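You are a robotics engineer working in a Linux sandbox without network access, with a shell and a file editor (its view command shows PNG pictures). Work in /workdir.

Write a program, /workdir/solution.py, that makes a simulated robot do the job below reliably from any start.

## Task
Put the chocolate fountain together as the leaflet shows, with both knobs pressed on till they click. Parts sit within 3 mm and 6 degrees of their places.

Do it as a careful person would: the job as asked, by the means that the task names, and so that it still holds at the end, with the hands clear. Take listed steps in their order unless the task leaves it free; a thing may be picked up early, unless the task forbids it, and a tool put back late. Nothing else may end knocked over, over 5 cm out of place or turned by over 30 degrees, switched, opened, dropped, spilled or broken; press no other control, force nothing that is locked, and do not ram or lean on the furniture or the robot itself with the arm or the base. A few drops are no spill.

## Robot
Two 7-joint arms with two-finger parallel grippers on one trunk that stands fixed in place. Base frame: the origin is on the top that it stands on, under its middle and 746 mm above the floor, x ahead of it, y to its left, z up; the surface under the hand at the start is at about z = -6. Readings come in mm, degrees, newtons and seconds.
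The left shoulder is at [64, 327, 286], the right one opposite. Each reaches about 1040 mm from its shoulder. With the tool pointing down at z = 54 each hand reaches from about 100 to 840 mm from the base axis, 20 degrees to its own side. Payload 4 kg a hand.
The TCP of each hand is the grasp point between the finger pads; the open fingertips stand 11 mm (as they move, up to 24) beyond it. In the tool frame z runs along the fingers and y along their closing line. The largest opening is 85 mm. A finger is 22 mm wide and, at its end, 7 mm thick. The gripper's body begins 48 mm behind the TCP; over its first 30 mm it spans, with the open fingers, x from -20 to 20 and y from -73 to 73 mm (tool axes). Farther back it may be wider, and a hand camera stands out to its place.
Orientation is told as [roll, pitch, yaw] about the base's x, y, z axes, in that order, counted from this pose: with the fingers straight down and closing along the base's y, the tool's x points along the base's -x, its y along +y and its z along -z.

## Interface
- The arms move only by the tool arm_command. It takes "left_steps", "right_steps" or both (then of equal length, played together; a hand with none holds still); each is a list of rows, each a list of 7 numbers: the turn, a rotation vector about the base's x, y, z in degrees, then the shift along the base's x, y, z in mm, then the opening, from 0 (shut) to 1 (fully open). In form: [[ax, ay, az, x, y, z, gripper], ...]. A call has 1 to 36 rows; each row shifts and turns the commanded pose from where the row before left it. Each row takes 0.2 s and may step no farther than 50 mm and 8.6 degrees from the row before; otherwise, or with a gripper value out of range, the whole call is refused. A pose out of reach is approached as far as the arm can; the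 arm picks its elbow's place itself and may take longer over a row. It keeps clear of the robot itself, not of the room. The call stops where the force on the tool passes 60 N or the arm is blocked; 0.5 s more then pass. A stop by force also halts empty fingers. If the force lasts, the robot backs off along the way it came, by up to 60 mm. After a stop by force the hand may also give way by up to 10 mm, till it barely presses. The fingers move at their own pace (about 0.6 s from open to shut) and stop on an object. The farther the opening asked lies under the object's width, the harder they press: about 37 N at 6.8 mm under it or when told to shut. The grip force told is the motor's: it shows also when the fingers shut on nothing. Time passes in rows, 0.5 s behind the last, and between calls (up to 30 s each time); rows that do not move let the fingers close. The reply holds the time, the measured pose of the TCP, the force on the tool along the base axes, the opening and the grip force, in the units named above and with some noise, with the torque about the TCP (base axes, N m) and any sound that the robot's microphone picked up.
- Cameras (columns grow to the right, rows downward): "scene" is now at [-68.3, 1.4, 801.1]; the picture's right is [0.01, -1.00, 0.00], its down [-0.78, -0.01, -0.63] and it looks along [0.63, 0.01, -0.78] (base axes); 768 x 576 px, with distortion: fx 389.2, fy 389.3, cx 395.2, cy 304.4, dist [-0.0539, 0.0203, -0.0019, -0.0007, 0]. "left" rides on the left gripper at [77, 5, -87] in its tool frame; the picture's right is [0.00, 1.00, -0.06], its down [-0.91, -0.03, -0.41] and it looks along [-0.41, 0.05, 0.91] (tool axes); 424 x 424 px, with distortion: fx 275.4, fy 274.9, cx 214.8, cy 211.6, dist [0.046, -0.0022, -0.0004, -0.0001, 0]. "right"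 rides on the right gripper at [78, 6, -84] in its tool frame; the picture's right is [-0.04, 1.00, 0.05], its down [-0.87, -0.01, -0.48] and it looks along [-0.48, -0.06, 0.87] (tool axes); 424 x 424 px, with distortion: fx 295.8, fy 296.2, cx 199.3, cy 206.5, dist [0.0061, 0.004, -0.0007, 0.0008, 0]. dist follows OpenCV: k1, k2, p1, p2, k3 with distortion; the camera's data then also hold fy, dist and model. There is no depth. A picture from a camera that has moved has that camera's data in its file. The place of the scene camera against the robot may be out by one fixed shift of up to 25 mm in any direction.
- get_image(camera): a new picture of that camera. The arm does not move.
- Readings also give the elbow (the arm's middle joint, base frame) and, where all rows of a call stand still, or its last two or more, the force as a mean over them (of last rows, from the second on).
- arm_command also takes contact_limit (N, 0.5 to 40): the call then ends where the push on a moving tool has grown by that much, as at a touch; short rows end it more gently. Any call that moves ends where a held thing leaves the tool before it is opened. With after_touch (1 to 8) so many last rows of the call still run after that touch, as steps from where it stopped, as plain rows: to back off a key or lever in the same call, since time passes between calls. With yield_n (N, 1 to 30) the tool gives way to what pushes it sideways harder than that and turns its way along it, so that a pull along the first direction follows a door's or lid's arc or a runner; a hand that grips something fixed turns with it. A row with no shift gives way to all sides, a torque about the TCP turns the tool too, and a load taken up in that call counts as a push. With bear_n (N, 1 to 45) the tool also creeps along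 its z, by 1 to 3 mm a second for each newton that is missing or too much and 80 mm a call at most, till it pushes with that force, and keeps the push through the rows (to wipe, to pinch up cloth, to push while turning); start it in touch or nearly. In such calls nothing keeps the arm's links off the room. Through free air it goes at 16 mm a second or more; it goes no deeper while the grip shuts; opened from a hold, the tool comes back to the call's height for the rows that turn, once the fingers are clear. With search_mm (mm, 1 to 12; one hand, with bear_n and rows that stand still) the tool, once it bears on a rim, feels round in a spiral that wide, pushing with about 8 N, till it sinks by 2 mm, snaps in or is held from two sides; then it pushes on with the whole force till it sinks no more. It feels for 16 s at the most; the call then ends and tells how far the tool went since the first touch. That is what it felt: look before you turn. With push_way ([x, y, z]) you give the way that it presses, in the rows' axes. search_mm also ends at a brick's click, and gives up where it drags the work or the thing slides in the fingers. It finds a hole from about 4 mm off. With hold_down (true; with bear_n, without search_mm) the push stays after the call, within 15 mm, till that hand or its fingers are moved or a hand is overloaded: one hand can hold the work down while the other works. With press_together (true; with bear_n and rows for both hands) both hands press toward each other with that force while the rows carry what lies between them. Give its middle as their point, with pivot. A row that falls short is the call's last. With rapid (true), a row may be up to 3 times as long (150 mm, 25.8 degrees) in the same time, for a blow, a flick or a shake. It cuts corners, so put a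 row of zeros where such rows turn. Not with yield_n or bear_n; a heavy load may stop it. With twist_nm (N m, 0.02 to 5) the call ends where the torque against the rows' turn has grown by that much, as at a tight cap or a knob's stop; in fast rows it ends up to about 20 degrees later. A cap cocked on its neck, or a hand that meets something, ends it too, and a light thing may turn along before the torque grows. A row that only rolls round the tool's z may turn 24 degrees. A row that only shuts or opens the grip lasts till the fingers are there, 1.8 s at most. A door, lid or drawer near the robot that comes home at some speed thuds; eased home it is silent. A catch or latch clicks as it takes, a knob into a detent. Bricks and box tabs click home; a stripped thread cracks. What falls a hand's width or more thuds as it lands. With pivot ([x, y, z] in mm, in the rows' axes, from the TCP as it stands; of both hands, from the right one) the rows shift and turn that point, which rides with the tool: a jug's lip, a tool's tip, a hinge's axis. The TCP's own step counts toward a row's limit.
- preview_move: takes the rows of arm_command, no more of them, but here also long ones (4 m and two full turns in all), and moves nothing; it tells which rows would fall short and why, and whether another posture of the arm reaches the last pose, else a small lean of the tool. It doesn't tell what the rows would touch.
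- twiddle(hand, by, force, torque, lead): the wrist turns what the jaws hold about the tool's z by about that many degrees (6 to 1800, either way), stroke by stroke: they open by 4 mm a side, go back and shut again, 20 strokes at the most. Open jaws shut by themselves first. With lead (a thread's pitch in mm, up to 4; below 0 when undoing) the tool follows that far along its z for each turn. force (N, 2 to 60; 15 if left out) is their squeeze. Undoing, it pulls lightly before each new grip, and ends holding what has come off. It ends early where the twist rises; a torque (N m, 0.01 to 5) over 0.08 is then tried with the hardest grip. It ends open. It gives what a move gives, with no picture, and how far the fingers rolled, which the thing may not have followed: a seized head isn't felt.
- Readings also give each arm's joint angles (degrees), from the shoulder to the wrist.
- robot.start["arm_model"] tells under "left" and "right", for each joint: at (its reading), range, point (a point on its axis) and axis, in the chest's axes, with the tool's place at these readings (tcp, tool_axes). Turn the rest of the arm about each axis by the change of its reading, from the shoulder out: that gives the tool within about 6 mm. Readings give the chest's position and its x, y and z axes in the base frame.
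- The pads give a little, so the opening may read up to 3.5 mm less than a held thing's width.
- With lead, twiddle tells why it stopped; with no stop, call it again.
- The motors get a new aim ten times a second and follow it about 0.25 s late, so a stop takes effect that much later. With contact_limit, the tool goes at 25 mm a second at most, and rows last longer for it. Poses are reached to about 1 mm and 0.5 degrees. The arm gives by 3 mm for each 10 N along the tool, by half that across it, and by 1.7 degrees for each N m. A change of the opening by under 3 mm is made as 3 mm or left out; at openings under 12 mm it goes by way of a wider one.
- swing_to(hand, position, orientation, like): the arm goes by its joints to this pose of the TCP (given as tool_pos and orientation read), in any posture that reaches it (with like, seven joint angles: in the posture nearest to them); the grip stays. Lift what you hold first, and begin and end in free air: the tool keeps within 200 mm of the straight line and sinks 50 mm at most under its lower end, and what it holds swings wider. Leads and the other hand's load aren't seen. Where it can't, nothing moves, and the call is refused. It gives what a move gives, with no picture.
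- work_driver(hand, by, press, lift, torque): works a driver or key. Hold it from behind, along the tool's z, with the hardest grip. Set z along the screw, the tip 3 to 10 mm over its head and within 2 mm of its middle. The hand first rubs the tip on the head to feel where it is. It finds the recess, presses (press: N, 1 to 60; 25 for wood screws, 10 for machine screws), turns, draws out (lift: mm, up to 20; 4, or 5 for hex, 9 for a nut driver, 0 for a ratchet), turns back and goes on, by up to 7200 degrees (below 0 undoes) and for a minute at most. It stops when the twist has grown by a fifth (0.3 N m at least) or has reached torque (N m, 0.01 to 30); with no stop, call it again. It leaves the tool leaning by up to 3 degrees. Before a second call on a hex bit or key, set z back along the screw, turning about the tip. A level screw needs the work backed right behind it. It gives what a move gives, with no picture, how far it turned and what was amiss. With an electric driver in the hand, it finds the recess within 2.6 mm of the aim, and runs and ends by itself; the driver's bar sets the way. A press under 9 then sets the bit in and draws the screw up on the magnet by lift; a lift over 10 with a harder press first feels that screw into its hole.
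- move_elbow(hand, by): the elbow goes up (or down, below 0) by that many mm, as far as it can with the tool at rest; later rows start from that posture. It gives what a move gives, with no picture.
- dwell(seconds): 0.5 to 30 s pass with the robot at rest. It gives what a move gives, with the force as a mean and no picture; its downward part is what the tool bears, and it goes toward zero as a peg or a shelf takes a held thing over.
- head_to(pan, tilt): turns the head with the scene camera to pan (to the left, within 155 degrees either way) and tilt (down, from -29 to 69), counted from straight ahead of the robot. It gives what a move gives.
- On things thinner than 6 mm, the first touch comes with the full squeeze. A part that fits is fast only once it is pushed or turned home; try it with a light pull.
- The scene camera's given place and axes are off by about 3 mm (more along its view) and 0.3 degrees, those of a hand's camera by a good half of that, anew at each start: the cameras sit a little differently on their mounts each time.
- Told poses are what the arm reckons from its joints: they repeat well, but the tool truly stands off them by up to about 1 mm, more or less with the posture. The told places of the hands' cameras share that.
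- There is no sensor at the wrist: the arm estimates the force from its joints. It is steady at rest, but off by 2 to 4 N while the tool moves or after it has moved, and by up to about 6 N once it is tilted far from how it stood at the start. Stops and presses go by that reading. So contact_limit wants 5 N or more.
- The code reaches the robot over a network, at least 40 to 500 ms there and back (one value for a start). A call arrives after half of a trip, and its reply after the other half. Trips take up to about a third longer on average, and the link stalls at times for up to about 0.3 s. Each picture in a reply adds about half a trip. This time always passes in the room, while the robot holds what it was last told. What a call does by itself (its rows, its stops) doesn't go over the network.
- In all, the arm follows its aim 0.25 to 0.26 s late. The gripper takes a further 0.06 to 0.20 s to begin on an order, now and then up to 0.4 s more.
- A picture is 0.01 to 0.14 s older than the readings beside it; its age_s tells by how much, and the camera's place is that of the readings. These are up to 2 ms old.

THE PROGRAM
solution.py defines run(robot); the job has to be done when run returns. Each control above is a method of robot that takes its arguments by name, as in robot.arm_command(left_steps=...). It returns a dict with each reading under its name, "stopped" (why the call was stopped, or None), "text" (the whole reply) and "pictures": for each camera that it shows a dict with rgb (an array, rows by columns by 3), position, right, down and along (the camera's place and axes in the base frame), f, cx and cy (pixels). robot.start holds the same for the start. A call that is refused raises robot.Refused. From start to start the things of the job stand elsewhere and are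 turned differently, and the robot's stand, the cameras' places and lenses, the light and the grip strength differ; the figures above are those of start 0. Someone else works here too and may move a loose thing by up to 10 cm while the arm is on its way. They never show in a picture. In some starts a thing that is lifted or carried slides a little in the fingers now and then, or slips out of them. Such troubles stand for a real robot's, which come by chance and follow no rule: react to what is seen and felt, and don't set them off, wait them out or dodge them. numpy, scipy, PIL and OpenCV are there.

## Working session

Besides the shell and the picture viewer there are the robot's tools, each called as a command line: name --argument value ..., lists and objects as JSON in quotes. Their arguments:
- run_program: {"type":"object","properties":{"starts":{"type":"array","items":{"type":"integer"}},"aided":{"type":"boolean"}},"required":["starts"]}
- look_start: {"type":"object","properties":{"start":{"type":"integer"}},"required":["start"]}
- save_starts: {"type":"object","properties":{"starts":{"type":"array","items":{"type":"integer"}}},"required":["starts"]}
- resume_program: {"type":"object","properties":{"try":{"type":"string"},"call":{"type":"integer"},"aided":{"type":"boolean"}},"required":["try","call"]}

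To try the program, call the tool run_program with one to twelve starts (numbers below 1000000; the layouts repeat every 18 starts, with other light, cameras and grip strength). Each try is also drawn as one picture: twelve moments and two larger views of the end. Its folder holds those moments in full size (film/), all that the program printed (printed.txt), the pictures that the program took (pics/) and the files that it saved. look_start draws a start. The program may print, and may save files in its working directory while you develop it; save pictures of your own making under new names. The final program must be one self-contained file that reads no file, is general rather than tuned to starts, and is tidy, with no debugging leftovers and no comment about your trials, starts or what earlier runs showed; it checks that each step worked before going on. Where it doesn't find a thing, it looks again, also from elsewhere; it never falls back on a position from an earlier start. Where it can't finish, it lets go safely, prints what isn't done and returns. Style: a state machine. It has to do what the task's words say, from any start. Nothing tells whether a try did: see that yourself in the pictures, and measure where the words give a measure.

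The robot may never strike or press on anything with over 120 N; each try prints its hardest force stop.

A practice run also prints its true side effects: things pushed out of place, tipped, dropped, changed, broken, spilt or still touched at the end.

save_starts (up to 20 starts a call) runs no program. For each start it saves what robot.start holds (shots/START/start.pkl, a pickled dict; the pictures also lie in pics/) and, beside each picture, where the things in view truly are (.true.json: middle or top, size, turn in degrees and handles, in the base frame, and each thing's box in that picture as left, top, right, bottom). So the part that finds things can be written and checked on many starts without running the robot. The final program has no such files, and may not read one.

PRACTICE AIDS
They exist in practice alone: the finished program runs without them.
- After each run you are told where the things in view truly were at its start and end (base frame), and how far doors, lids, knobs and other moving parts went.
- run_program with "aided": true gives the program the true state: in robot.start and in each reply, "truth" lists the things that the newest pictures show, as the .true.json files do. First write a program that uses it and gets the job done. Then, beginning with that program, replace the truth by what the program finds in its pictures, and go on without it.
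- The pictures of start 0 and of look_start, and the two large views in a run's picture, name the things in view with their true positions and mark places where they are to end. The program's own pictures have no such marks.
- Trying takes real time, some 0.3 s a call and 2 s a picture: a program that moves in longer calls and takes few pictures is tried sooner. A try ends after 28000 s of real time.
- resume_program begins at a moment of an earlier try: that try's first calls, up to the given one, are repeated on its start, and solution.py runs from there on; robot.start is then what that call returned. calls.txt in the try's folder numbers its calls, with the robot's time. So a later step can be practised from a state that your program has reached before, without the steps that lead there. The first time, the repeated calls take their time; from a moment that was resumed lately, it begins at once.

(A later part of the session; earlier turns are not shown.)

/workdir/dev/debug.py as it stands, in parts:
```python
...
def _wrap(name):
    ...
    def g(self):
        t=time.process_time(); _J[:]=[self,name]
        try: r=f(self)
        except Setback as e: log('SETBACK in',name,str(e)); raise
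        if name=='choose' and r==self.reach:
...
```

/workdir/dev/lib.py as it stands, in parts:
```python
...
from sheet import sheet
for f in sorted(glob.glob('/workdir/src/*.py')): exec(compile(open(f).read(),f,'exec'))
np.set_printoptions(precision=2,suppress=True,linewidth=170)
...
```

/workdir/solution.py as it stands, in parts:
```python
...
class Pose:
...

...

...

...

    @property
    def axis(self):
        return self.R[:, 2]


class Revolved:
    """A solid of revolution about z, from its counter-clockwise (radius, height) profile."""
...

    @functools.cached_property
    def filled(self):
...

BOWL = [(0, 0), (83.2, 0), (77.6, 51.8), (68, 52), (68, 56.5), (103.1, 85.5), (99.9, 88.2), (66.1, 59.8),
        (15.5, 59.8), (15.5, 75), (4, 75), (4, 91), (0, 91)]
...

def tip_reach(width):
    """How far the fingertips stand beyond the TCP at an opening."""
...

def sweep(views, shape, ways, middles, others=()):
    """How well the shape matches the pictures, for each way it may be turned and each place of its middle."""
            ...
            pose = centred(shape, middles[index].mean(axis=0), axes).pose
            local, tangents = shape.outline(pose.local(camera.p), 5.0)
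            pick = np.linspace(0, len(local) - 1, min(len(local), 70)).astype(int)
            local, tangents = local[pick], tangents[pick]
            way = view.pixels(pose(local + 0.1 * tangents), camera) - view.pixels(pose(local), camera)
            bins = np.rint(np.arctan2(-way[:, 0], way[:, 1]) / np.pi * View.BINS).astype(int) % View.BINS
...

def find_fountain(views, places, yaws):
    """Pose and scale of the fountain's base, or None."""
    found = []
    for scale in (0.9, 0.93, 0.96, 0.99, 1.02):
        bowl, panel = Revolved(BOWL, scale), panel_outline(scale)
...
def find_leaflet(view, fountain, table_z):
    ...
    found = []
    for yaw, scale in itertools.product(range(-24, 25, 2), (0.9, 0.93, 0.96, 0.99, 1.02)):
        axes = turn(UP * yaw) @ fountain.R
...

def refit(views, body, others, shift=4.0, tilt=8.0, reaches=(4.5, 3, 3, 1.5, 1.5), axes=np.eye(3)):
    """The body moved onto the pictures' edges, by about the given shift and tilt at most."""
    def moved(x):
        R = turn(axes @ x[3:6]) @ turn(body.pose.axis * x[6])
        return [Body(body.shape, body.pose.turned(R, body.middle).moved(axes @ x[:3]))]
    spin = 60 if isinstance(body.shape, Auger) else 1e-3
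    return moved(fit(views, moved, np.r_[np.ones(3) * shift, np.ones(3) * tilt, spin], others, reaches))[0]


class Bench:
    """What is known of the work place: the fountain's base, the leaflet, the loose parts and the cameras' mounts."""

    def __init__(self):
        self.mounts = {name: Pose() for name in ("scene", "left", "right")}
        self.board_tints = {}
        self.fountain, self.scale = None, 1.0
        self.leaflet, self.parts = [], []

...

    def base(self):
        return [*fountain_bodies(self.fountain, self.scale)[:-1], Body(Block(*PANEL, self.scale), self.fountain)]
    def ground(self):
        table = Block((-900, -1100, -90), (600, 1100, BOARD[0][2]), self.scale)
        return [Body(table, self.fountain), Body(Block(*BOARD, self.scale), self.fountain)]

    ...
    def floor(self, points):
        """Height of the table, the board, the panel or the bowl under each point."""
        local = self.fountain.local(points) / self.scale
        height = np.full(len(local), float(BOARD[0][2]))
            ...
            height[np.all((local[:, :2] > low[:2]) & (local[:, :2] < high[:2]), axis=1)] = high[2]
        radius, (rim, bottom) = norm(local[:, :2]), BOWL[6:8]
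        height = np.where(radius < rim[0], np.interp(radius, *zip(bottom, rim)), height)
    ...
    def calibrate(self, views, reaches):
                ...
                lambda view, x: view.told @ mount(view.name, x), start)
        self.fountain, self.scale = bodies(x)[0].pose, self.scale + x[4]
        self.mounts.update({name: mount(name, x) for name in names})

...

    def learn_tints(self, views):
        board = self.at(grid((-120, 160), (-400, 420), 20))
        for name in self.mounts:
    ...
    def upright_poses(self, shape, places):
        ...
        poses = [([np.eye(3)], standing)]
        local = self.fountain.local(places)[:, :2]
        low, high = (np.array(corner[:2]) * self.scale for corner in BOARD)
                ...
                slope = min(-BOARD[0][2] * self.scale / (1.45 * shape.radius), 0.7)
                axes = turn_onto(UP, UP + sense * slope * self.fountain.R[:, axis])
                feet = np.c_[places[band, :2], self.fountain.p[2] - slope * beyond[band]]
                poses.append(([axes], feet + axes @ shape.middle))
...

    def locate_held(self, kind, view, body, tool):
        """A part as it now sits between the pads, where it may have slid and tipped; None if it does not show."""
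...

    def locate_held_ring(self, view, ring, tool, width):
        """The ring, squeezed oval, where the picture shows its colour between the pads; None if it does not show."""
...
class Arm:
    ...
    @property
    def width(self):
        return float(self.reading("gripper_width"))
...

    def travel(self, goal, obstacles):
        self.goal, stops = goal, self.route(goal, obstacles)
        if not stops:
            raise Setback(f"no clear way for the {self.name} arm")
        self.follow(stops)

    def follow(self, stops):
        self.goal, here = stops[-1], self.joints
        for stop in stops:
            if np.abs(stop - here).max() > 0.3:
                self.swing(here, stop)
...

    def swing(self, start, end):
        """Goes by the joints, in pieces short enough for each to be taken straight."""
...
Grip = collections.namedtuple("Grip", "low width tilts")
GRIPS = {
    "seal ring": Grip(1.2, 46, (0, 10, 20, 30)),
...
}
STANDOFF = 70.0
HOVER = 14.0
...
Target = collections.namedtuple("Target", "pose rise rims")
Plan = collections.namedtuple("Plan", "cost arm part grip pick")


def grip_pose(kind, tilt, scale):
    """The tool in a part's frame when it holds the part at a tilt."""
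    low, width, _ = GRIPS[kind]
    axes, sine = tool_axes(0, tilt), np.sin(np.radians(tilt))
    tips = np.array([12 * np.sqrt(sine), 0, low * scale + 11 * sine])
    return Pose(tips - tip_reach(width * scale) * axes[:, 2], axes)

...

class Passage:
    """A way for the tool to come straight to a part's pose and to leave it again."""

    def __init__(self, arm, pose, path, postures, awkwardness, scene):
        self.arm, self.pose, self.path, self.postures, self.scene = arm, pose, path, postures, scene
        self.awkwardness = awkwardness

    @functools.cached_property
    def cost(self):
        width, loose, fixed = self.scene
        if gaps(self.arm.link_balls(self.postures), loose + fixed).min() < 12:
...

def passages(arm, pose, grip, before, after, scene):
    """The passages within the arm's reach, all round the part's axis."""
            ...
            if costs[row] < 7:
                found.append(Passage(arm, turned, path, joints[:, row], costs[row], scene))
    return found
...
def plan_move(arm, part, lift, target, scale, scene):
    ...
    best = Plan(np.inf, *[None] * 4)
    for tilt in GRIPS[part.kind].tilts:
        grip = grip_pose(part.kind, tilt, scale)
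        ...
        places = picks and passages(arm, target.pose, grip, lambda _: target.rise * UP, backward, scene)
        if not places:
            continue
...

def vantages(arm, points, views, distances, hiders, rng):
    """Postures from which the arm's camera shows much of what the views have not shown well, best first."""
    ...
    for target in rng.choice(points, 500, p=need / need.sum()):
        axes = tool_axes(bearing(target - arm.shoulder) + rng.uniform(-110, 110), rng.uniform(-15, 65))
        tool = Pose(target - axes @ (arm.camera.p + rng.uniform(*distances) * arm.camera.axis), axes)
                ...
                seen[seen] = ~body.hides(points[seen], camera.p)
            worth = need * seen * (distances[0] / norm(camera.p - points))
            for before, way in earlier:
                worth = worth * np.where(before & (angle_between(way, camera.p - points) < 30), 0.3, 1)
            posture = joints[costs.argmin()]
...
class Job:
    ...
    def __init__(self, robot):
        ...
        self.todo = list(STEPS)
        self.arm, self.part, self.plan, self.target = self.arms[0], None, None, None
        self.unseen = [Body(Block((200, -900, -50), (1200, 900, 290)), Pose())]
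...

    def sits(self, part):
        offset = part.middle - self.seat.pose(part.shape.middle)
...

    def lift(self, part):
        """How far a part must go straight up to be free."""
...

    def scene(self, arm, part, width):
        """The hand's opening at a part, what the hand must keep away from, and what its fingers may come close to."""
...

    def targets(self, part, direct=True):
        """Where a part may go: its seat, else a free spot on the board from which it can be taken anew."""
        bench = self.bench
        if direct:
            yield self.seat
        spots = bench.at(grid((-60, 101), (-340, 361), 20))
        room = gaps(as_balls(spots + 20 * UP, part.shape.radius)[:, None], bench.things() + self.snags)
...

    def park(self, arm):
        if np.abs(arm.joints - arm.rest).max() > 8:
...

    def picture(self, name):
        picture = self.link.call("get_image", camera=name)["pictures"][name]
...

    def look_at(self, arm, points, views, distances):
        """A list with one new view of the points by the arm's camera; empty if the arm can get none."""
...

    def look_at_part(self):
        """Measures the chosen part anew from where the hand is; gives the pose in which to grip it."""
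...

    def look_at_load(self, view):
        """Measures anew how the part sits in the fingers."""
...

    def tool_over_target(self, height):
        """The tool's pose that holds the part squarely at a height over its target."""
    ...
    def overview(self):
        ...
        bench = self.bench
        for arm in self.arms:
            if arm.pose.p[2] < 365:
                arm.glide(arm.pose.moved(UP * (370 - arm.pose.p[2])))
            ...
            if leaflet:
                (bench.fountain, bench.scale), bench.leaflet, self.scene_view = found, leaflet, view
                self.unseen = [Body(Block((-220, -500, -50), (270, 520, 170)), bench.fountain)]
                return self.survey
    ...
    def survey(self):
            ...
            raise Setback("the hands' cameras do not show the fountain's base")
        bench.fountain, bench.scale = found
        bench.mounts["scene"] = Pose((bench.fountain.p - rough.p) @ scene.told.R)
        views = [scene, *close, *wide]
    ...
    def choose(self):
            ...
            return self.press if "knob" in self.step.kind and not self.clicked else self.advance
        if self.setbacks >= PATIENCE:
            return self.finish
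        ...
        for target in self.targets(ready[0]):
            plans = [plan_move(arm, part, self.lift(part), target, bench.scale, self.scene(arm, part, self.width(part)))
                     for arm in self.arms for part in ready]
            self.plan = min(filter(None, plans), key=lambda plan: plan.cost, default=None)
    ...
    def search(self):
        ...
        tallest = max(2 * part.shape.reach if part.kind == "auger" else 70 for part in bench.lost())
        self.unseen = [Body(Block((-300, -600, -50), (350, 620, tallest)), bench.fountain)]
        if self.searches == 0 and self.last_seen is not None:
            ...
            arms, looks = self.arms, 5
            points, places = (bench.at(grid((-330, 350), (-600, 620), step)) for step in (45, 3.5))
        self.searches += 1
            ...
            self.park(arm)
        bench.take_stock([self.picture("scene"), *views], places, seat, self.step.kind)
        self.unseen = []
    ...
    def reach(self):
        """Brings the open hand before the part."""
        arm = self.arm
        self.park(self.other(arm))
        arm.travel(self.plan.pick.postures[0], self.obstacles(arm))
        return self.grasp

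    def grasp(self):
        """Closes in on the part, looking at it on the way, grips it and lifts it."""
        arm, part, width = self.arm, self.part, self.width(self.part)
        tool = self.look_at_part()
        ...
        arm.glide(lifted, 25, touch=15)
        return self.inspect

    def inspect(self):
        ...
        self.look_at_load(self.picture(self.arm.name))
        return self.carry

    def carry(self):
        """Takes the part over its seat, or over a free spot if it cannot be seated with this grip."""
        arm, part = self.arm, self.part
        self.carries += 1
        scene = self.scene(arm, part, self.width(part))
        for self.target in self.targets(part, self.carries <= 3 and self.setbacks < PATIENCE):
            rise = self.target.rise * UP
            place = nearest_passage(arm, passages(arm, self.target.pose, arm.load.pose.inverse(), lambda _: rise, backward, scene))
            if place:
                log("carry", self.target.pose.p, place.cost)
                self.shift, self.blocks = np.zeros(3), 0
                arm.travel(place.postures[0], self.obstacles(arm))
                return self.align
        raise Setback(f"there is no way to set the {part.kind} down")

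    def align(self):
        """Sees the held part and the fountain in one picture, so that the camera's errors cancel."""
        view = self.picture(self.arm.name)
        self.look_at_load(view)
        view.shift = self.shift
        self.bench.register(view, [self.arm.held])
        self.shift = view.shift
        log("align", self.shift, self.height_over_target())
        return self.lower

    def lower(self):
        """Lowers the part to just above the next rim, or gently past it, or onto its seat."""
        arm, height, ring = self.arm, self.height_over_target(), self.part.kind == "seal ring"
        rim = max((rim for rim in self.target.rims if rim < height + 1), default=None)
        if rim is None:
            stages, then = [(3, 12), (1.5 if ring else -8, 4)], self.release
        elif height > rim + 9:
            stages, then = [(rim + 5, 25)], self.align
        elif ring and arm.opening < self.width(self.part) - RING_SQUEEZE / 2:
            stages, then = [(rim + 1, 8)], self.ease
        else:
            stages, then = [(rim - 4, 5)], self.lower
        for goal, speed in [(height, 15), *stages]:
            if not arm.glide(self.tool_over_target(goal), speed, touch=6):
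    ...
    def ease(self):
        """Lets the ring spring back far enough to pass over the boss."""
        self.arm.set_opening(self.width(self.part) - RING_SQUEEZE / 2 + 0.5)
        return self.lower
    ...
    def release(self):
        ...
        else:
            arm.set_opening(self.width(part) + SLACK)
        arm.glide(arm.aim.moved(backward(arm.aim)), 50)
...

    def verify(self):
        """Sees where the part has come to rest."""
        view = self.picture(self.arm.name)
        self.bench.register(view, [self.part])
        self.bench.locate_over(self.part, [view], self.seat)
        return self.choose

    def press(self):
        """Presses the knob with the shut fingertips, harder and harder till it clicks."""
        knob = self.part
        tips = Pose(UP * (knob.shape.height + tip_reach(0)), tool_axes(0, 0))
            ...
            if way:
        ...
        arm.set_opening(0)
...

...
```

```bash
cd /workdir && cat > dev/ed.py <<'E'
def sub(f,a,b):
    f='/workdir/src/'+{'a':'a_head','b':'b_geom','c':'c_model','d':'d_view','e':'e_find','z':'e_zbench','f':'f_arm','g':'g_plan','h':'h_job'}[f]+'.py'
    s=open(f).read()
    if isinstance(a,tuple):
        assert s.count(a[0])==1,(f,a[0],s.count(a[0])); i=s.index(a[0]); k=s.index(a[1],i+1); s=s[:i]+b+s[k:]
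    else:
        assert s.count(a)==1,(f,a,s.count(a)); s=s.replace(a,b)
    open(f,'w').write(s)
E
python3 - <<'E'
exec(open('/workdir/dev/ed.py').read())
# outline cache
sub('e','def sweep(views','''@functools.lru_cache(maxsize=6000)
def coarse_outline(shape, eye):
    """Some points and tangents of a shape's outline."""
    points, tangents = shape.outline(np.array(eye), 5.0)
    pick = np.linspace(0, len(points) - 1, min(len(points), 70)).astype(int)
    return points[pick], tangents[pick]


def sweep(views''')
sub('e',('            local, tangents = shape.outline(pose.local','            way = view'),'''            local, tangents = coarse_outline(shape, tuple(np.floor(pose.local(camera.p) / 30) * 30 + 15))
''')
sub('e','def find_fountain(views, places, yaws):','def find_fountain(views, places, yaws, scales=SCALES):')
sub('e','    for scale in (0.9, 0.93, 0.96, 0.99, 1.02):','    for scale in scales:')
sub('e','2), (0.9, 0.93, 0.96, 0.99, 1.02))','2), SCALES)')
sub('c','BOWL = [','SCALES = (0.9, 0.93, 0.96, 0.99, 1.02)\nBOWL = [')
# refit with size nuisance
sub('z',('def refit(','class Bench'),'''def refit(views, body, others, shift=4.0, tilt=8.0, reaches=(4.5, 3, 3, 1.5, 1.5), axes=np.eye(3)):
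    """The body moved onto the pictures' edges, by about the given shift and tilt at most.

    Bright things look a little too large, so their size in a picture is not trusted for their distance.
    """
    def moved(x):
        R = turn(axes @ x[3:6]) @ turn(body.pose.axis * x[6])
        return [Body(body.shape, body.pose.turned(R, body.middle).moved(axes @ x[:3]))]

    def nearer(view, x):
        return view.camera.moved(x[7] * (body.middle - view.camera.p))

    spread = np.r_[np.ones(3) * shift, np.ones(3) * tilt, 60 if isinstance(body.shape, Auger) else 1e-3, 0.025]
    return moved(fit(views, moved, spread, others, reaches, nearer))[0]


''')
sub('z','        self.fountain, self.scale = None, 1.0\n','        self.fountain, self.board, self.scale = None, None, 1.0\n')
sub('z','    def base(self):','''    def on_board(self, points):
        return self.board(np.asarray(points, float) * self.scale)

    def base(self):''')
sub('z','[Body(table, self.fountain), Body(Block(*BOARD, self.scale), self.fountain)]','[Body(table, self.board), Body(Block(*BOARD, self.scale), self.board)]')
sub('z',('        local = self.fountain.local(points) / self.scale','        radius, (rim'),'''        height = np.full(len(points), float(BOARD[0][2]))
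        for pose, (low, high) in ((self.board, BOARD), (self.fountain, PANEL)):
            local = pose.local(points) / self.scale
            height[np.all((local[:, :2] > low[:2]) & (local[:, :2] < high[:2]), axis=1)] = high[2]
''')
sub('z','        self.fountain, self.scale = bodies(x)[0].pose, self.scale + x[4]\n','        self.fountain = self.board = bodies(x)[0].pose\n        self.scale += x[4]\n')
sub('z','    def learn_tints','''    def follow_base(self, views, hiders):
        """Tells whether the views show the base to have been moved; if so it is placed anew, with the tower."""
        def bodies(pose):
            return [*fountain_bodies(pose, self.scale), Body(Block(*PANEL, self.scale), pose)]

        def fitted(start):
            def pose(x):
                return Pose(start.p + [x[0], x[1], 0], turn(UP * x[2]) @ start.R)
            return pose(fit(views, lambda x: bodies(pose(x)), (5, 5, 2), hiders, (7.5, 4.5, 3, 2.25, 1.5)))

        hiders = [*hiders, *self.leaflet, *self.tower()]
        poses = [self.fountain, fitted(self.fountain)]
        (before, sight), (after, _) = (support(views, bodies(pose)[0], hiders) for pose in poses)
        log("base", before, after, sight, poses[1].p - poses[0].p, quiet=True)
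        if max(before, after) < 0.2 and sight > 0.5:
            yaw = round(bearing(self.fountain.R[:, 0]))
            found = find_fountain(views, self.fountain.p + grid((-120, 121), (-120, 121), 3),
                                  range(yaw - 46, yaw + 47, 2), [self.scale])
            poses.append(fitted(found[0]) if found else self.fountain)
            after = support(views, bodies(poses[-1])[0], hiders)[0]
        if after < max(0.3, before + 0.1) or sight < 0.5 or norm(poses[-1].p - self.fountain.p) < 1.5:
            return False
        for part in self.tower():
            part.pose = poses[-1] @ self.fountain.inverse() @ part.pose
        self.fountain = poses[-1]
        return True

    def learn_tints''')
sub('z','board = self.at(grid((-120','board = self.on_board(grid((-120')
sub('z','local = self.fountain.local(places)[:, :2]','local = self.board.local(places)[:, :2]')
sub('z','slope * self.fountain.R[:, axis]','slope * self.board.R[:, axis]')
sub('z','self.fountain.p[2] - slope','self.board.p[2] - slope')
sub('z',('    def locate_held(self','    def locate_held_ring'),'''    def locate_held(self, kind, views, body, tool):
        """A part as it now sits between the pads, where it may have slid and tipped; None if it does not show."""
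        others, rough = self.things(), []
        slides = grid((-16, 17), (-16, 17), 2) @ tool.R.T[[0, 2, 1]]
        for tilt in range(-33, 34, 3):
            pose = body.pose.turned(turn(tilt * tool.R[:, 1]), tool([0, 0, 12]))
            middles = pose(body.shape.middle) + slides
            scores = sweep(views, body.shape, [pose.R], middles)[0] - abs(tilt) / 500 - norm(slides) / 400
            rough.append((scores.max(), centred(body.shape, middles[scores.argmax()], pose.R)))
        starts = [body, *(start for _, start in sorted(rough, key=lambda entry: -entry[0])[:4])]
        bodies = [refit(views, start, others, (2, 1, 2), (1, 2.5, 1), (6, 4.5, 3, 3, 1.5, 1.5), tool.R) for start in starts]
        marks = [self.mark(kind, found, views, others) - angle_between(found.pose.axis, body.pose.axis) / 300 / len(views)
                 for found in bodies]
        log("held", len(views), np.array(marks), (bodies[np.argmax(marks)].middle - body.middle) @ tool.R, rotvec_of(turn_onto(body.pose.axis, bodies[np.argmax(marks)].pose.axis)) @ tool.R)
        return bodies[np.argmax(marks)] if max(marks) > least_mark(kind) - 0.08 else None

''')
# arm
sub('f',('    def travel(self','    def swing'),'''    def travel(self, goal, obstacles):
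        """Goes clear of the obstacles to a posture; tells whether there was a way."""
        stops = self.route(goal, obstacles)
        self.goal = goal
        for start, end in zip([self.joints, *stops], stops):
            if np.abs(end - start).max() > 0.3:
                self.swing(start, end)
        return bool(stops)

''')
sub('f','    @property\n    def held','''    @property
    def resting(self):
        return np.abs(self.joints - self.rest).max() < 8

    @property
    def held''')
# plan
sub('g',('GRIPS = {','STANDOFF'),'''KNOB_GRIPS = [Grip(7, 26.2, (0, 10, 20, 30, 45, 60, 70))]
GRIPS = {
    "seal ring": [Grip(1.2, 46, (0, 10, 20, 30))],
    "auger": [Grip(122, 20.6, (0, 15, 30, 45, 60, 75, 90)), *(Grip(low, 20.6, (60, 75, 90, 100)) for low in (100, 80, 60))],
    "tube": [Grip(38.5, 30.4, (15, 30, 45, 52, 60, 70, 80, 90, 98, 106, 114))],
    "large tier": [Grip(25, 46, (30, 45, 52, 60, 70, 80))],
    "medium tier": [Grip(25, 46, (15, 30, 45, 52, 60, 70, 80))],
    "small tier": [Grip(25, 46, (0, 15, 30, 45, 60))],
    "crown": [Grip(14, 54, (0, 15, 30, 45, 60, 75))],
    "heat knob": KNOB_GRIPS,
    "motor knob": KNOB_GRIPS,
}
''')
sub('g','"cost arm part grip pick"','"cost arm part grip pick"')
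sub('g',('def grip_pose','    axes, sine'),'''def grip_pose(low, width, tilt):
    """The tool in a part's frame when it holds the part at a tilt."""
''')
sub('g','low * scale + 11','low + 11'); sub('g','tip_reach(width * scale)','tip_reach(width)')
sub('g',('class Passage','    @functools'),'''class Passage:
    """A way for the tool to come straight to a part's pose and to leave it again."""

    def __init__(self, arm, pose, path, postures, awkwardness, width, scene):
        self.arm, self.pose, self.path, self.postures = arm, pose, path, postures
        self.awkwardness, self.width, self.scene = awkwardness, width, scene

''')
sub('g','width, loose, fixed = self.scene','width, (loose, fixed) = self.width, self.scene')
sub('g','def passages(arm, pose, grip, before, after, scene):','def passages(arm, pose, grip, before, after, width, scene):')
sub('g','costs[row], scene))','costs[row], width, scene))')
sub('g',('    for tilt in GRIPS','        if not places'),'''    for low, width, tilt in [(low * scale, width * scale, tilt) for low, width, tilts in GRIPS[part.kind] for tilt in tilts]:
        grip = grip_pose(low, width, tilt)
        picks = tilt / 30 < best.cost and passages(arm, part.pose, grip, backward, lambda _: lift * UP, width, scene)
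        places = picks and passages(arm, target.pose, grip, lambda _: target.rise * UP, backward, width, scene)
''')
sub('g','def vantages(arm, points, views, distances, hiders, rng):','def vantages(arm, points, views, distances, tilts, hiders, rng):')
sub('g','rng.uniform(-15, 65))','rng.uniform(*tilts))')
sub('g','np.where(before & (angle_between(way, camera.p - points) < 30), 0.3, 1)','np.where(before, 0.15 + 0.85 * norm(np.cross(way, unit(camera.p - points))), 1)')
# job
sub('h','self.arm, self.part, self.plan, self.target = self.arms[0], None, None, None','self.arm, self.watchers = self.arms[0], []\n        self.part = self.plan = self.target = self.place = None')
sub('h',('    def width(self','    def lift'),'')
sub('h','    def sits(self','''    @property
    def width(self):
        return self.plan.pick.width

    def sits(self''')
sub('h',('    def scene(self','    def targets'),'''    def scene(self, arm, part):
        """What the hand must keep away from at a part, and what its fingers may come close to."""
        bench, other = self.bench, self.other(arm)
        loose = [body for body in bench.loose() if body is not part]
        return ([MAST, *other.bodies(other.rest), *self.snags, *bench.leaflet, *loose],
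                bench.ground() + bench.base() + bench.tower())

''')
sub('h','spots = bench.at(','spots = bench.on_board(')
sub('h',('    def park(self','    def picture'),'''    def travel(self, arm, goal):
        if not arm.travel(goal, self.obstacles(arm)):
            raise Setback(f"there is no clear way for the {arm.name} arm")

    def park(self, arm):
        """Takes an arm to its rest; if there is no way, the other one first."""
        if not arm.resting and not arm.travel(arm.rest, self.obstacles(arm)):
            self.travel(self.other(arm), self.other(arm).rest)
            self.travel(arm, arm.rest)

''')
sub('h',('    def look_at(self','    def look_at_part'),'''    def aim_camera(self, arm, points, views, distances, tilts=(-15, 65), extra=()):
        """Brings the arm's camera to where it adds most to the views of the points; tells whether it could."""
        obstacles, hiders = [*self.obstacles(arm), *extra], [*self.bench.things(), *extra]
        free = (posture for posture in vantages(arm, points, views, distances, tilts, hiders, self.rng)
                if gaps(arm.balls(posture[None]), obstacles)[0] > 18)
        return any(arm.travel(posture, obstacles) for posture in itertools.islice(free, 4))

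    def look_at(self, arm, points, views, distances):
        """A list with one new view of the points by the arm's camera; empty if the arm can get none."""
        self.arm = arm
        return [self.picture(arm.name)] if self.aim_camera(arm, points, views, distances) else []

    def look_at_fountain(self, part):
        """Views by the working and the watching hand, each laid on the fountain so that its camera's errors cancel."""
        views = [self.picture(arm.name) for arm in (self.arm, *self.watchers)]
        if self.bench.follow_base(views, [part]):
            raise Setback("the fountain's base has been moved")
        views[0].shift = self.shift
        for view in views:
            self.bench.register(view, [part])
        self.shift = views[0].shift
        log("shifts", *[view.shift for view in views], angle_between(views[0].camera.p - part.middle, views[-1].camera.p - part.middle), quiet=True)
        return views

''')
sub('h',('    def look_at_load','    def tool_over_target'),'')
sub('h','''                (bench.fountain, bench.scale), bench.leaflet, self.scene_view = found, leaflet, view
''','''                bench.fountain, bench.board, bench.scale = found[0], *found
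                bench.leaflet, self.scene_view = leaflet, view
''')
sub('h','        bench.fountain, bench.scale = found\n','        bench.fountain, bench.board, bench.scale = found[0], *found\n')
sub('h',('        bench = self.bench\n        ready =','        if self.setbacks >= PATIENCE'),'''        if self.clicked and "knob" in self.step.kind:
            return self.advance
        bench = self.bench
        ready = [part for part in bench.loose() if part.kind == self.step.kind]
        if any(map(self.sits, ready)):
            self.part = next(filter(self.sits, ready))
            return self.press if "knob" in self.step.kind else self.advance
''')
sub('h','self.scene(arm, part, self.width(part)))\n                     for arm','self.scene(arm, part))\n                     for arm')
sub('h','(350, 620, tallest)), bench.fountain)','(350, 620, tallest)), bench.board)')
sub('h','(bench.at(grid((-330','(bench.on_board(grid((-330')
sub('h','''        bench.take_stock([self.picture("scene"), *views], places, seat, self.step.kind)''','''        bench.follow_base(views, [])
        bench.take_stock([self.picture("scene"), *views], places, self.seat, self.step.kind)''')
sub('h',('        arm = self.arm\n        self.park(self.other(arm))\n        arm.travel','        return self.grasp'),'''        self.park(self.other(self.arm))
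        self.travel(self.arm, self.plan.pick.postures[0])
''')
sub('h','self.arm, self.part, self.width(self.part)','self.arm, self.part, self.width')
sub('h',('        return self.inspect','    def lower'),'''        return self.carry

    def carry(self):
        """Takes the part over its seat, or over a free spot if it cannot be seated with this grip."""
        arm, part = self.arm, self.part
        self.park(self.other(arm))
        self.carries, self.blocks, self.shift, self.watchers = self.carries + 1, 0, np.zeros(3), []
        for self.target in self.targets(part, self.carries <= 3 and self.setbacks < PATIENCE):
            self.place = nearest_passage(arm, passages(arm, self.target.pose, arm.load.pose.inverse(),
                                                       lambda _: self.target.rise * UP, backward, self.width,
                                                       self.scene(arm, part)))
            if self.place:
                log("carry", self.target.pose.p, self.place.cost)
                self.travel(arm, self.place.postures[0])
                return self.watch
        raise Setback(f"there is no way to set the {part.kind} down")

    def watch(self):
        """Brings the idle hand to where it sees the held part and its target from another side."""
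        arm, idle, shape, (pose, rise, _) = self.arm, self.other(self.arm), self.part.shape, self.target
        skin = shape.skin(12)
        points = np.concatenate([arm.held.pose(skin), pose(skin)])
        work = [body for joints in self.place.postures[[0, 2, 3]] for body in arm.bodies(joints)]
        self.unseen = [Body(shape.filled, pose.moved(UP * height)) for height in np.linspace(0, rise, 5)]
        self.watchers = [idle] * self.aim_camera(idle, points, [self.picture(arm.name)], (200, 290), (15, 100), work)
        self.unseen = []
        return self.align

    def align(self):
        """Measures how the part sits in the fingers, and where it is against the fountain."""
        arm, kind = self.arm, self.part.kind
        views = self.look_at_fountain(arm.held)
        tool = arm.pose.moved(self.shift)
        expected = Body(self.part.shape, tool @ arm.load.pose)
        if kind == "seal ring":
            seen = self.bench.locate_held_ring(views[0], expected, tool, arm.width)
            if not seen:
                arm.load = None
        else:
            seen = self.bench.locate_held(kind, views, expected, tool)
        if not seen:
            raise Setback(f"the {kind} does not show between the fingers")
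        arm.load.pose = tool.inverse() @ seen.pose
        return self.lower

''')
sub('h','ring and arm.opening < self.width(self.part)','ring and arm.opening < self.width')
sub('h','self.arm.set_opening(self.width(self.part) - RING','self.arm.set_opening(self.width - RING')
sub('h','arm.set_opening(self.width(part) + SLACK)','arm.set_opening(self.width + SLACK)')
sub('h',('    def verify','    def press'),'''    def verify(self):
        """Sees whether the part has come to rest on its seat."""
        part = self.part
        released, part.pose = Body(part.shape, part.pose), None
        self.bench.locate_over(part, self.look_at_fountain(released), self.seat)
        if not (part.pose and self.sits(part)):
            part.pose = None
            raise Setback(f"the {part.kind} does not sit in its place")
        return self.choose

''')
sub('h','backward, backward, self.scene(arm, knob, 0)))','backward, backward, 0, self.scene(arm, knob)))')
sub('h','arm.travel(way.postures[0], self.obstacles(arm))','self.travel(arm, way.postures[0])')
sub('h','''has not clicked")
        return self.verify''','''has not clicked")
        return self.advance''')
sub('h','        self.part.seated = True\n','        self.part.pose, self.part.seated = self.part.pose or self.seat.pose, True\n')
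sub('h','''        if self.part and arm.opening < self.width(self.part):
            arm.set_opening(self.width(self.part) + SLACK)''','''        if self.plan and arm.opening < self.width:
            arm.set_opening(self.width + SLACK)''')
sub('h','''        arm.shunned.append(arm.goal)
''','''        for either in self.arms:
            either.shunned.append(either.goal)
        if self.bench.parts:
            self.unseen = []
''')
sub('h','''        for self.arm in (self.arm, self.other(self.arm)):
            self.park(self.arm)''','''        for arm in self.arms:
            self.park(arm)''')
s=open('/workdir/dev/debug.py').read()
s=s.replace("        try: r=f(self)\n","        if self.link.readings['clock']>1500 or t>900: raise RuntimeError('debug guard')\n        try: r=f(self)\n")
open('/workdir/dev/debug.py','w').write(s)
E
cat src/*.py dev/debug.py > solution.py && python3 -c "import solution" && cat > /tmp/s3.py <<'E'
exec(open('/workdir/dev/replay.py').read())
r=Run('012_start54'); VERB[0]=True
last=None
for i in r.pics('align'):
    if i>520: break
    j=r.at(i); b=j.bench; b.board=b.fountain
    if (j.part.kind,len(j.todo))==last: continue
    last=(j.part.kind,len(j.todo)); arm=j.arm; idle=j.other(arm); v=r.view(i)
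    b.follow_base([v],[arm.held])
    j.target=j.seat; w=GRIPS[j.part.kind][0].width*b.scale
    j.place=nearest_passage(arm,passages(arm,j.target.pose,arm.load.pose.inverse(),lambda _:j.target.rise*UP,backward,w,j.scene(arm,j.part)))
    j.picture=lambda n:v
    sw=[]; idle.swing=lambda a,e: sw.append(e)
    t=time.time(); j.watch()
    if sw:
        _,_,tcp,ax=idle.forward(sw[-1]); c=Pose(tcp,ax)@idle.camera
        print(i,j.part.kind,arm.name,len(sw),'%.1fs'%(time.time()-t),c.p-arm.held.middle,round(angle_between(c.p-arm.held.middle,v.camera.p-arm.held.middle)),sw[-1].round())
    else: print(i,j.part.kind,'no watcher')
E
sed -i 's/b.fountain,b.scale,b.board_tints=P(S\[.fountain.\])/b.board=P(S["fountain"]); &/' dev/replay.py; python3 /tmp/s3.py
```

```text
    base 0.53 0.71 0.61 [-0.15  0.95  0.  ]
68 seal ring left 1 0.6s [ 101.23 -242.24   85.9 ] 70 [-28.  91. -50.  51. -24.  91. 121.]
    base 0.62 0.69 0.8 [-0.96  0.15  0.  ]
98 auger left 1 2.6s [  95.17 -110.49   72.3 ] 82 [ -5.  85. -50.  29. -11. 108. 112.]
    base 0.55 0.56 0.17 [-0.41  0.79  0.  ]
127 tube left 1 0.8s [-32.7  -49.88  73.25] 47 [ 19.  15.   0. 122. -76.  25. 104.]
    base 0.57 0.2 0.03 [-0.23 -2.52  0.  ]
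160 large tier right 2 1.2s [-39.72  23.35  87.97] 36 [ 36.  11.   0. 112.   1.  32.  -2.]
    base 0.58 0.6 0.26 [-1.23  0.17  0.  ]
187 tube left 1 0.9s [ -6.7  -47.36  64.9 ] 40 [ 11.  37.   0.  82. -39.  73. 115.]
    base 0.0 0.0 0.0 [ 0.6  -1.42  0.  ]
217 medium tier right 1 1.1s [ 10.13 143.97  32.64] 81 [ -7.  50.   0. 101. -76.  80. 151.]
    base 0.0 0.0 0.0 [0. 0. 0.]
245 tube left 1 1.0s [-11.95 -16.7  118.26] 54 [ 21.  18.   0.  96. -25.  52.  63.]
    base 0.68 0.68 0.48 [-0.12  0.32  0.  ]
277 small tier right 1 1.2s [ 52.32 162.17  37.97] 47 [-18.  66. -25.  75. -54.  88. 134.]
    base 0.7 0.7 0.54 [-0.09 -0.04  0.  ]
304 crown right 1 1.0s [ 65.43 156.72  81.88] 32 [-17.  62. -25.  73. -55.  88. 129.]
    base 0.41 0.45 0.18 [ 1.3 -0.9  0. ]
333 heat knob right 1 0.6s [ 72.45 175.29  86.06] 28 [-31.  83. -25.  65. -37.  95. 141.]
    base 0.47 0.55 0.19 [ 1.22 -0.71  0.  ]
509 motor knob left 2 5.8s [-106.8    -8.44  215.34] 62 [  70.   35.    0.  106.   81.   39. -125.]
```

```bash
cd /workdir && python3 - <<'E'
exec(open('/workdir/dev/ed.py').read())
sub('g',('def vantages','    need ='),'''def vantages(arm, points, earlier, distances, tilts, hiders, rng):
    """Postures from which the arm's camera shows the points, best first.

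    Earlier tells for each former view which points it showed, and from which way.
    """
''')
sub('g','seen * (distances[0] / norm(camera.p - points))','seen * np.minimum(distances[0] / z, z / distances[0])')
sub('h','def aim_camera(self, arm, points, views, distances, tilts=(-15, 65), extra=()):','def aim_camera(self, arm, points, earlier, distances, tilts, extra=()):')
sub('h','adds most to the views of the points','adds most to earlier views of the points')
sub('h','vantages(arm, points, views,','vantages(arm, points, earlier,')
sub('h','''        self.arm = arm
        return [self.picture(arm.name)] if self.aim_camera(arm, points, views, distances) else []''','''        self.arm = arm
        earlier = [(view.shows(points, self.bench.things()), unit(view.camera.p - points)) for view in views]
        return [self.picture(arm.name)] if self.aim_camera(arm, points, earlier, distances, (-15, 65)) else []''')
sub('h','''        self.watchers = [idle] * self.aim_camera(idle, points, [self.picture(arm.name)], (200, 290), (15, 100), work)''','''        own = [(True, unit((arm.pose @ arm.camera).p - arm.held.middle))] * 2
        self.watchers = [idle] * self.aim_camera(idle, points, own, (220, 290), (15, 100), work)''')
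E
python3 /tmp/s3.py | grep -v base; cat src/*.py dev/debug.py > solution.py
```

```text
Traceback (most recent call last):
  File "/tmp/s3.py", line 14, in <module>
    t=time.time(); j.watch()
                   ~~~~~~~^^
  File "/workdir/src/h_job.py", line 319, in watch
    self.watchers = [idle] * self.aim_camera(idle, points, own, (220, 290), (15, 100), work)
                             ~~~~~~~~~~~~~~~^^^^^^^^^^^^^^^^^^^^^^^^^^^^^^^^^^^^^^^^^^^^^^^^
  File "/workdir/src/h_job.py", line 107, in aim_camera
    free = (posture for posture in vantages(arm, points, earlier, distances, tilts, hiders, self.rng)
                                   ~~~~~~~~^^^^^^^^^^^^^^^^^^^^^^^^^^^^^^^^^^^^^^^^^^^^^^^^^^^^^^^^^^
  File "/workdir/src/g_plan.py", line 139, in vantages
    need = np.prod([np.where(seen, 0.4, 1) for seen, _ in earlier] + [np.ones(len(points))], axis=0)
ValueError: setting an array element with a sequence. The requested array has an inhomogeneous shape after 1 dimensions. The detected shape was (3,) + inhomogeneous part.
```

```bash
cd /workdir && python3 - <<'E'
exec(open('/workdir/dev/ed.py').read())
sub('g','np.prod([np.where(seen, 0.4, 1) for seen, _ in earlier] + [np.ones(len(points))], axis=0)','0.4 ** sum((seen for seen, _ in earlier), np.zeros(len(points)))')
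E
python3 /tmp/s3.py | grep -v base; cat src/*.py dev/debug.py > solution.py
```

```text
68 seal ring left 1 0.7s [ 101.52 -243.13   86.38] 70 [-28.  91. -50.  51. -24.  91. 121.]
98 auger left 1 0.8s [  42.45 -213.39   12.6 ] 90 [-23.  79. -25.  75. -50.  86. 144.]
127 tube left 1 0.8s [  15.56 -196.77   68.89] 79 [-24.  58. -25.  91. -60.  84. 141.]
160 large tier right 1 1.1s [-50.57 228.85  31.99] 92 [-21.  45.   0. 119. 103. -77. -16.]
187 tube left 1 1.0s [  67.7  -231.96  -51.38] 106 [-30.  90. -50.  64. -32.  88. 126.]
217 medium tier right 1 1.2s [-21.74 245.07 -34.97] 101 [-35.  75. -25. 103. 112. -78. -12.]
245 tube left 1 1.0s [ -52.77 -157.28  137.66] 95 [ -9.  20.   0. 125. -85.  66. 142.]
277 small tier right 1 1.2s [-45.49 226.08 -13.59] 75 [-33.  70. -25. 108. 113. -77. -13.]
304 crown right 1 3.5s [ 23.25 208.56  22.2 ] 57 [-25.  70. -25.  89. -64.  87. 150.]
333 heat knob right 1 2.1s [ 86.75 226.23  85.59] 33 [-42.  95. -50.  55. -16.  97. 125.]
509 motor knob left 2 6.4s [-108.55   -8.78  219.54] 62 [  71.   35.    0.  106.   80.   40. -124.]
```

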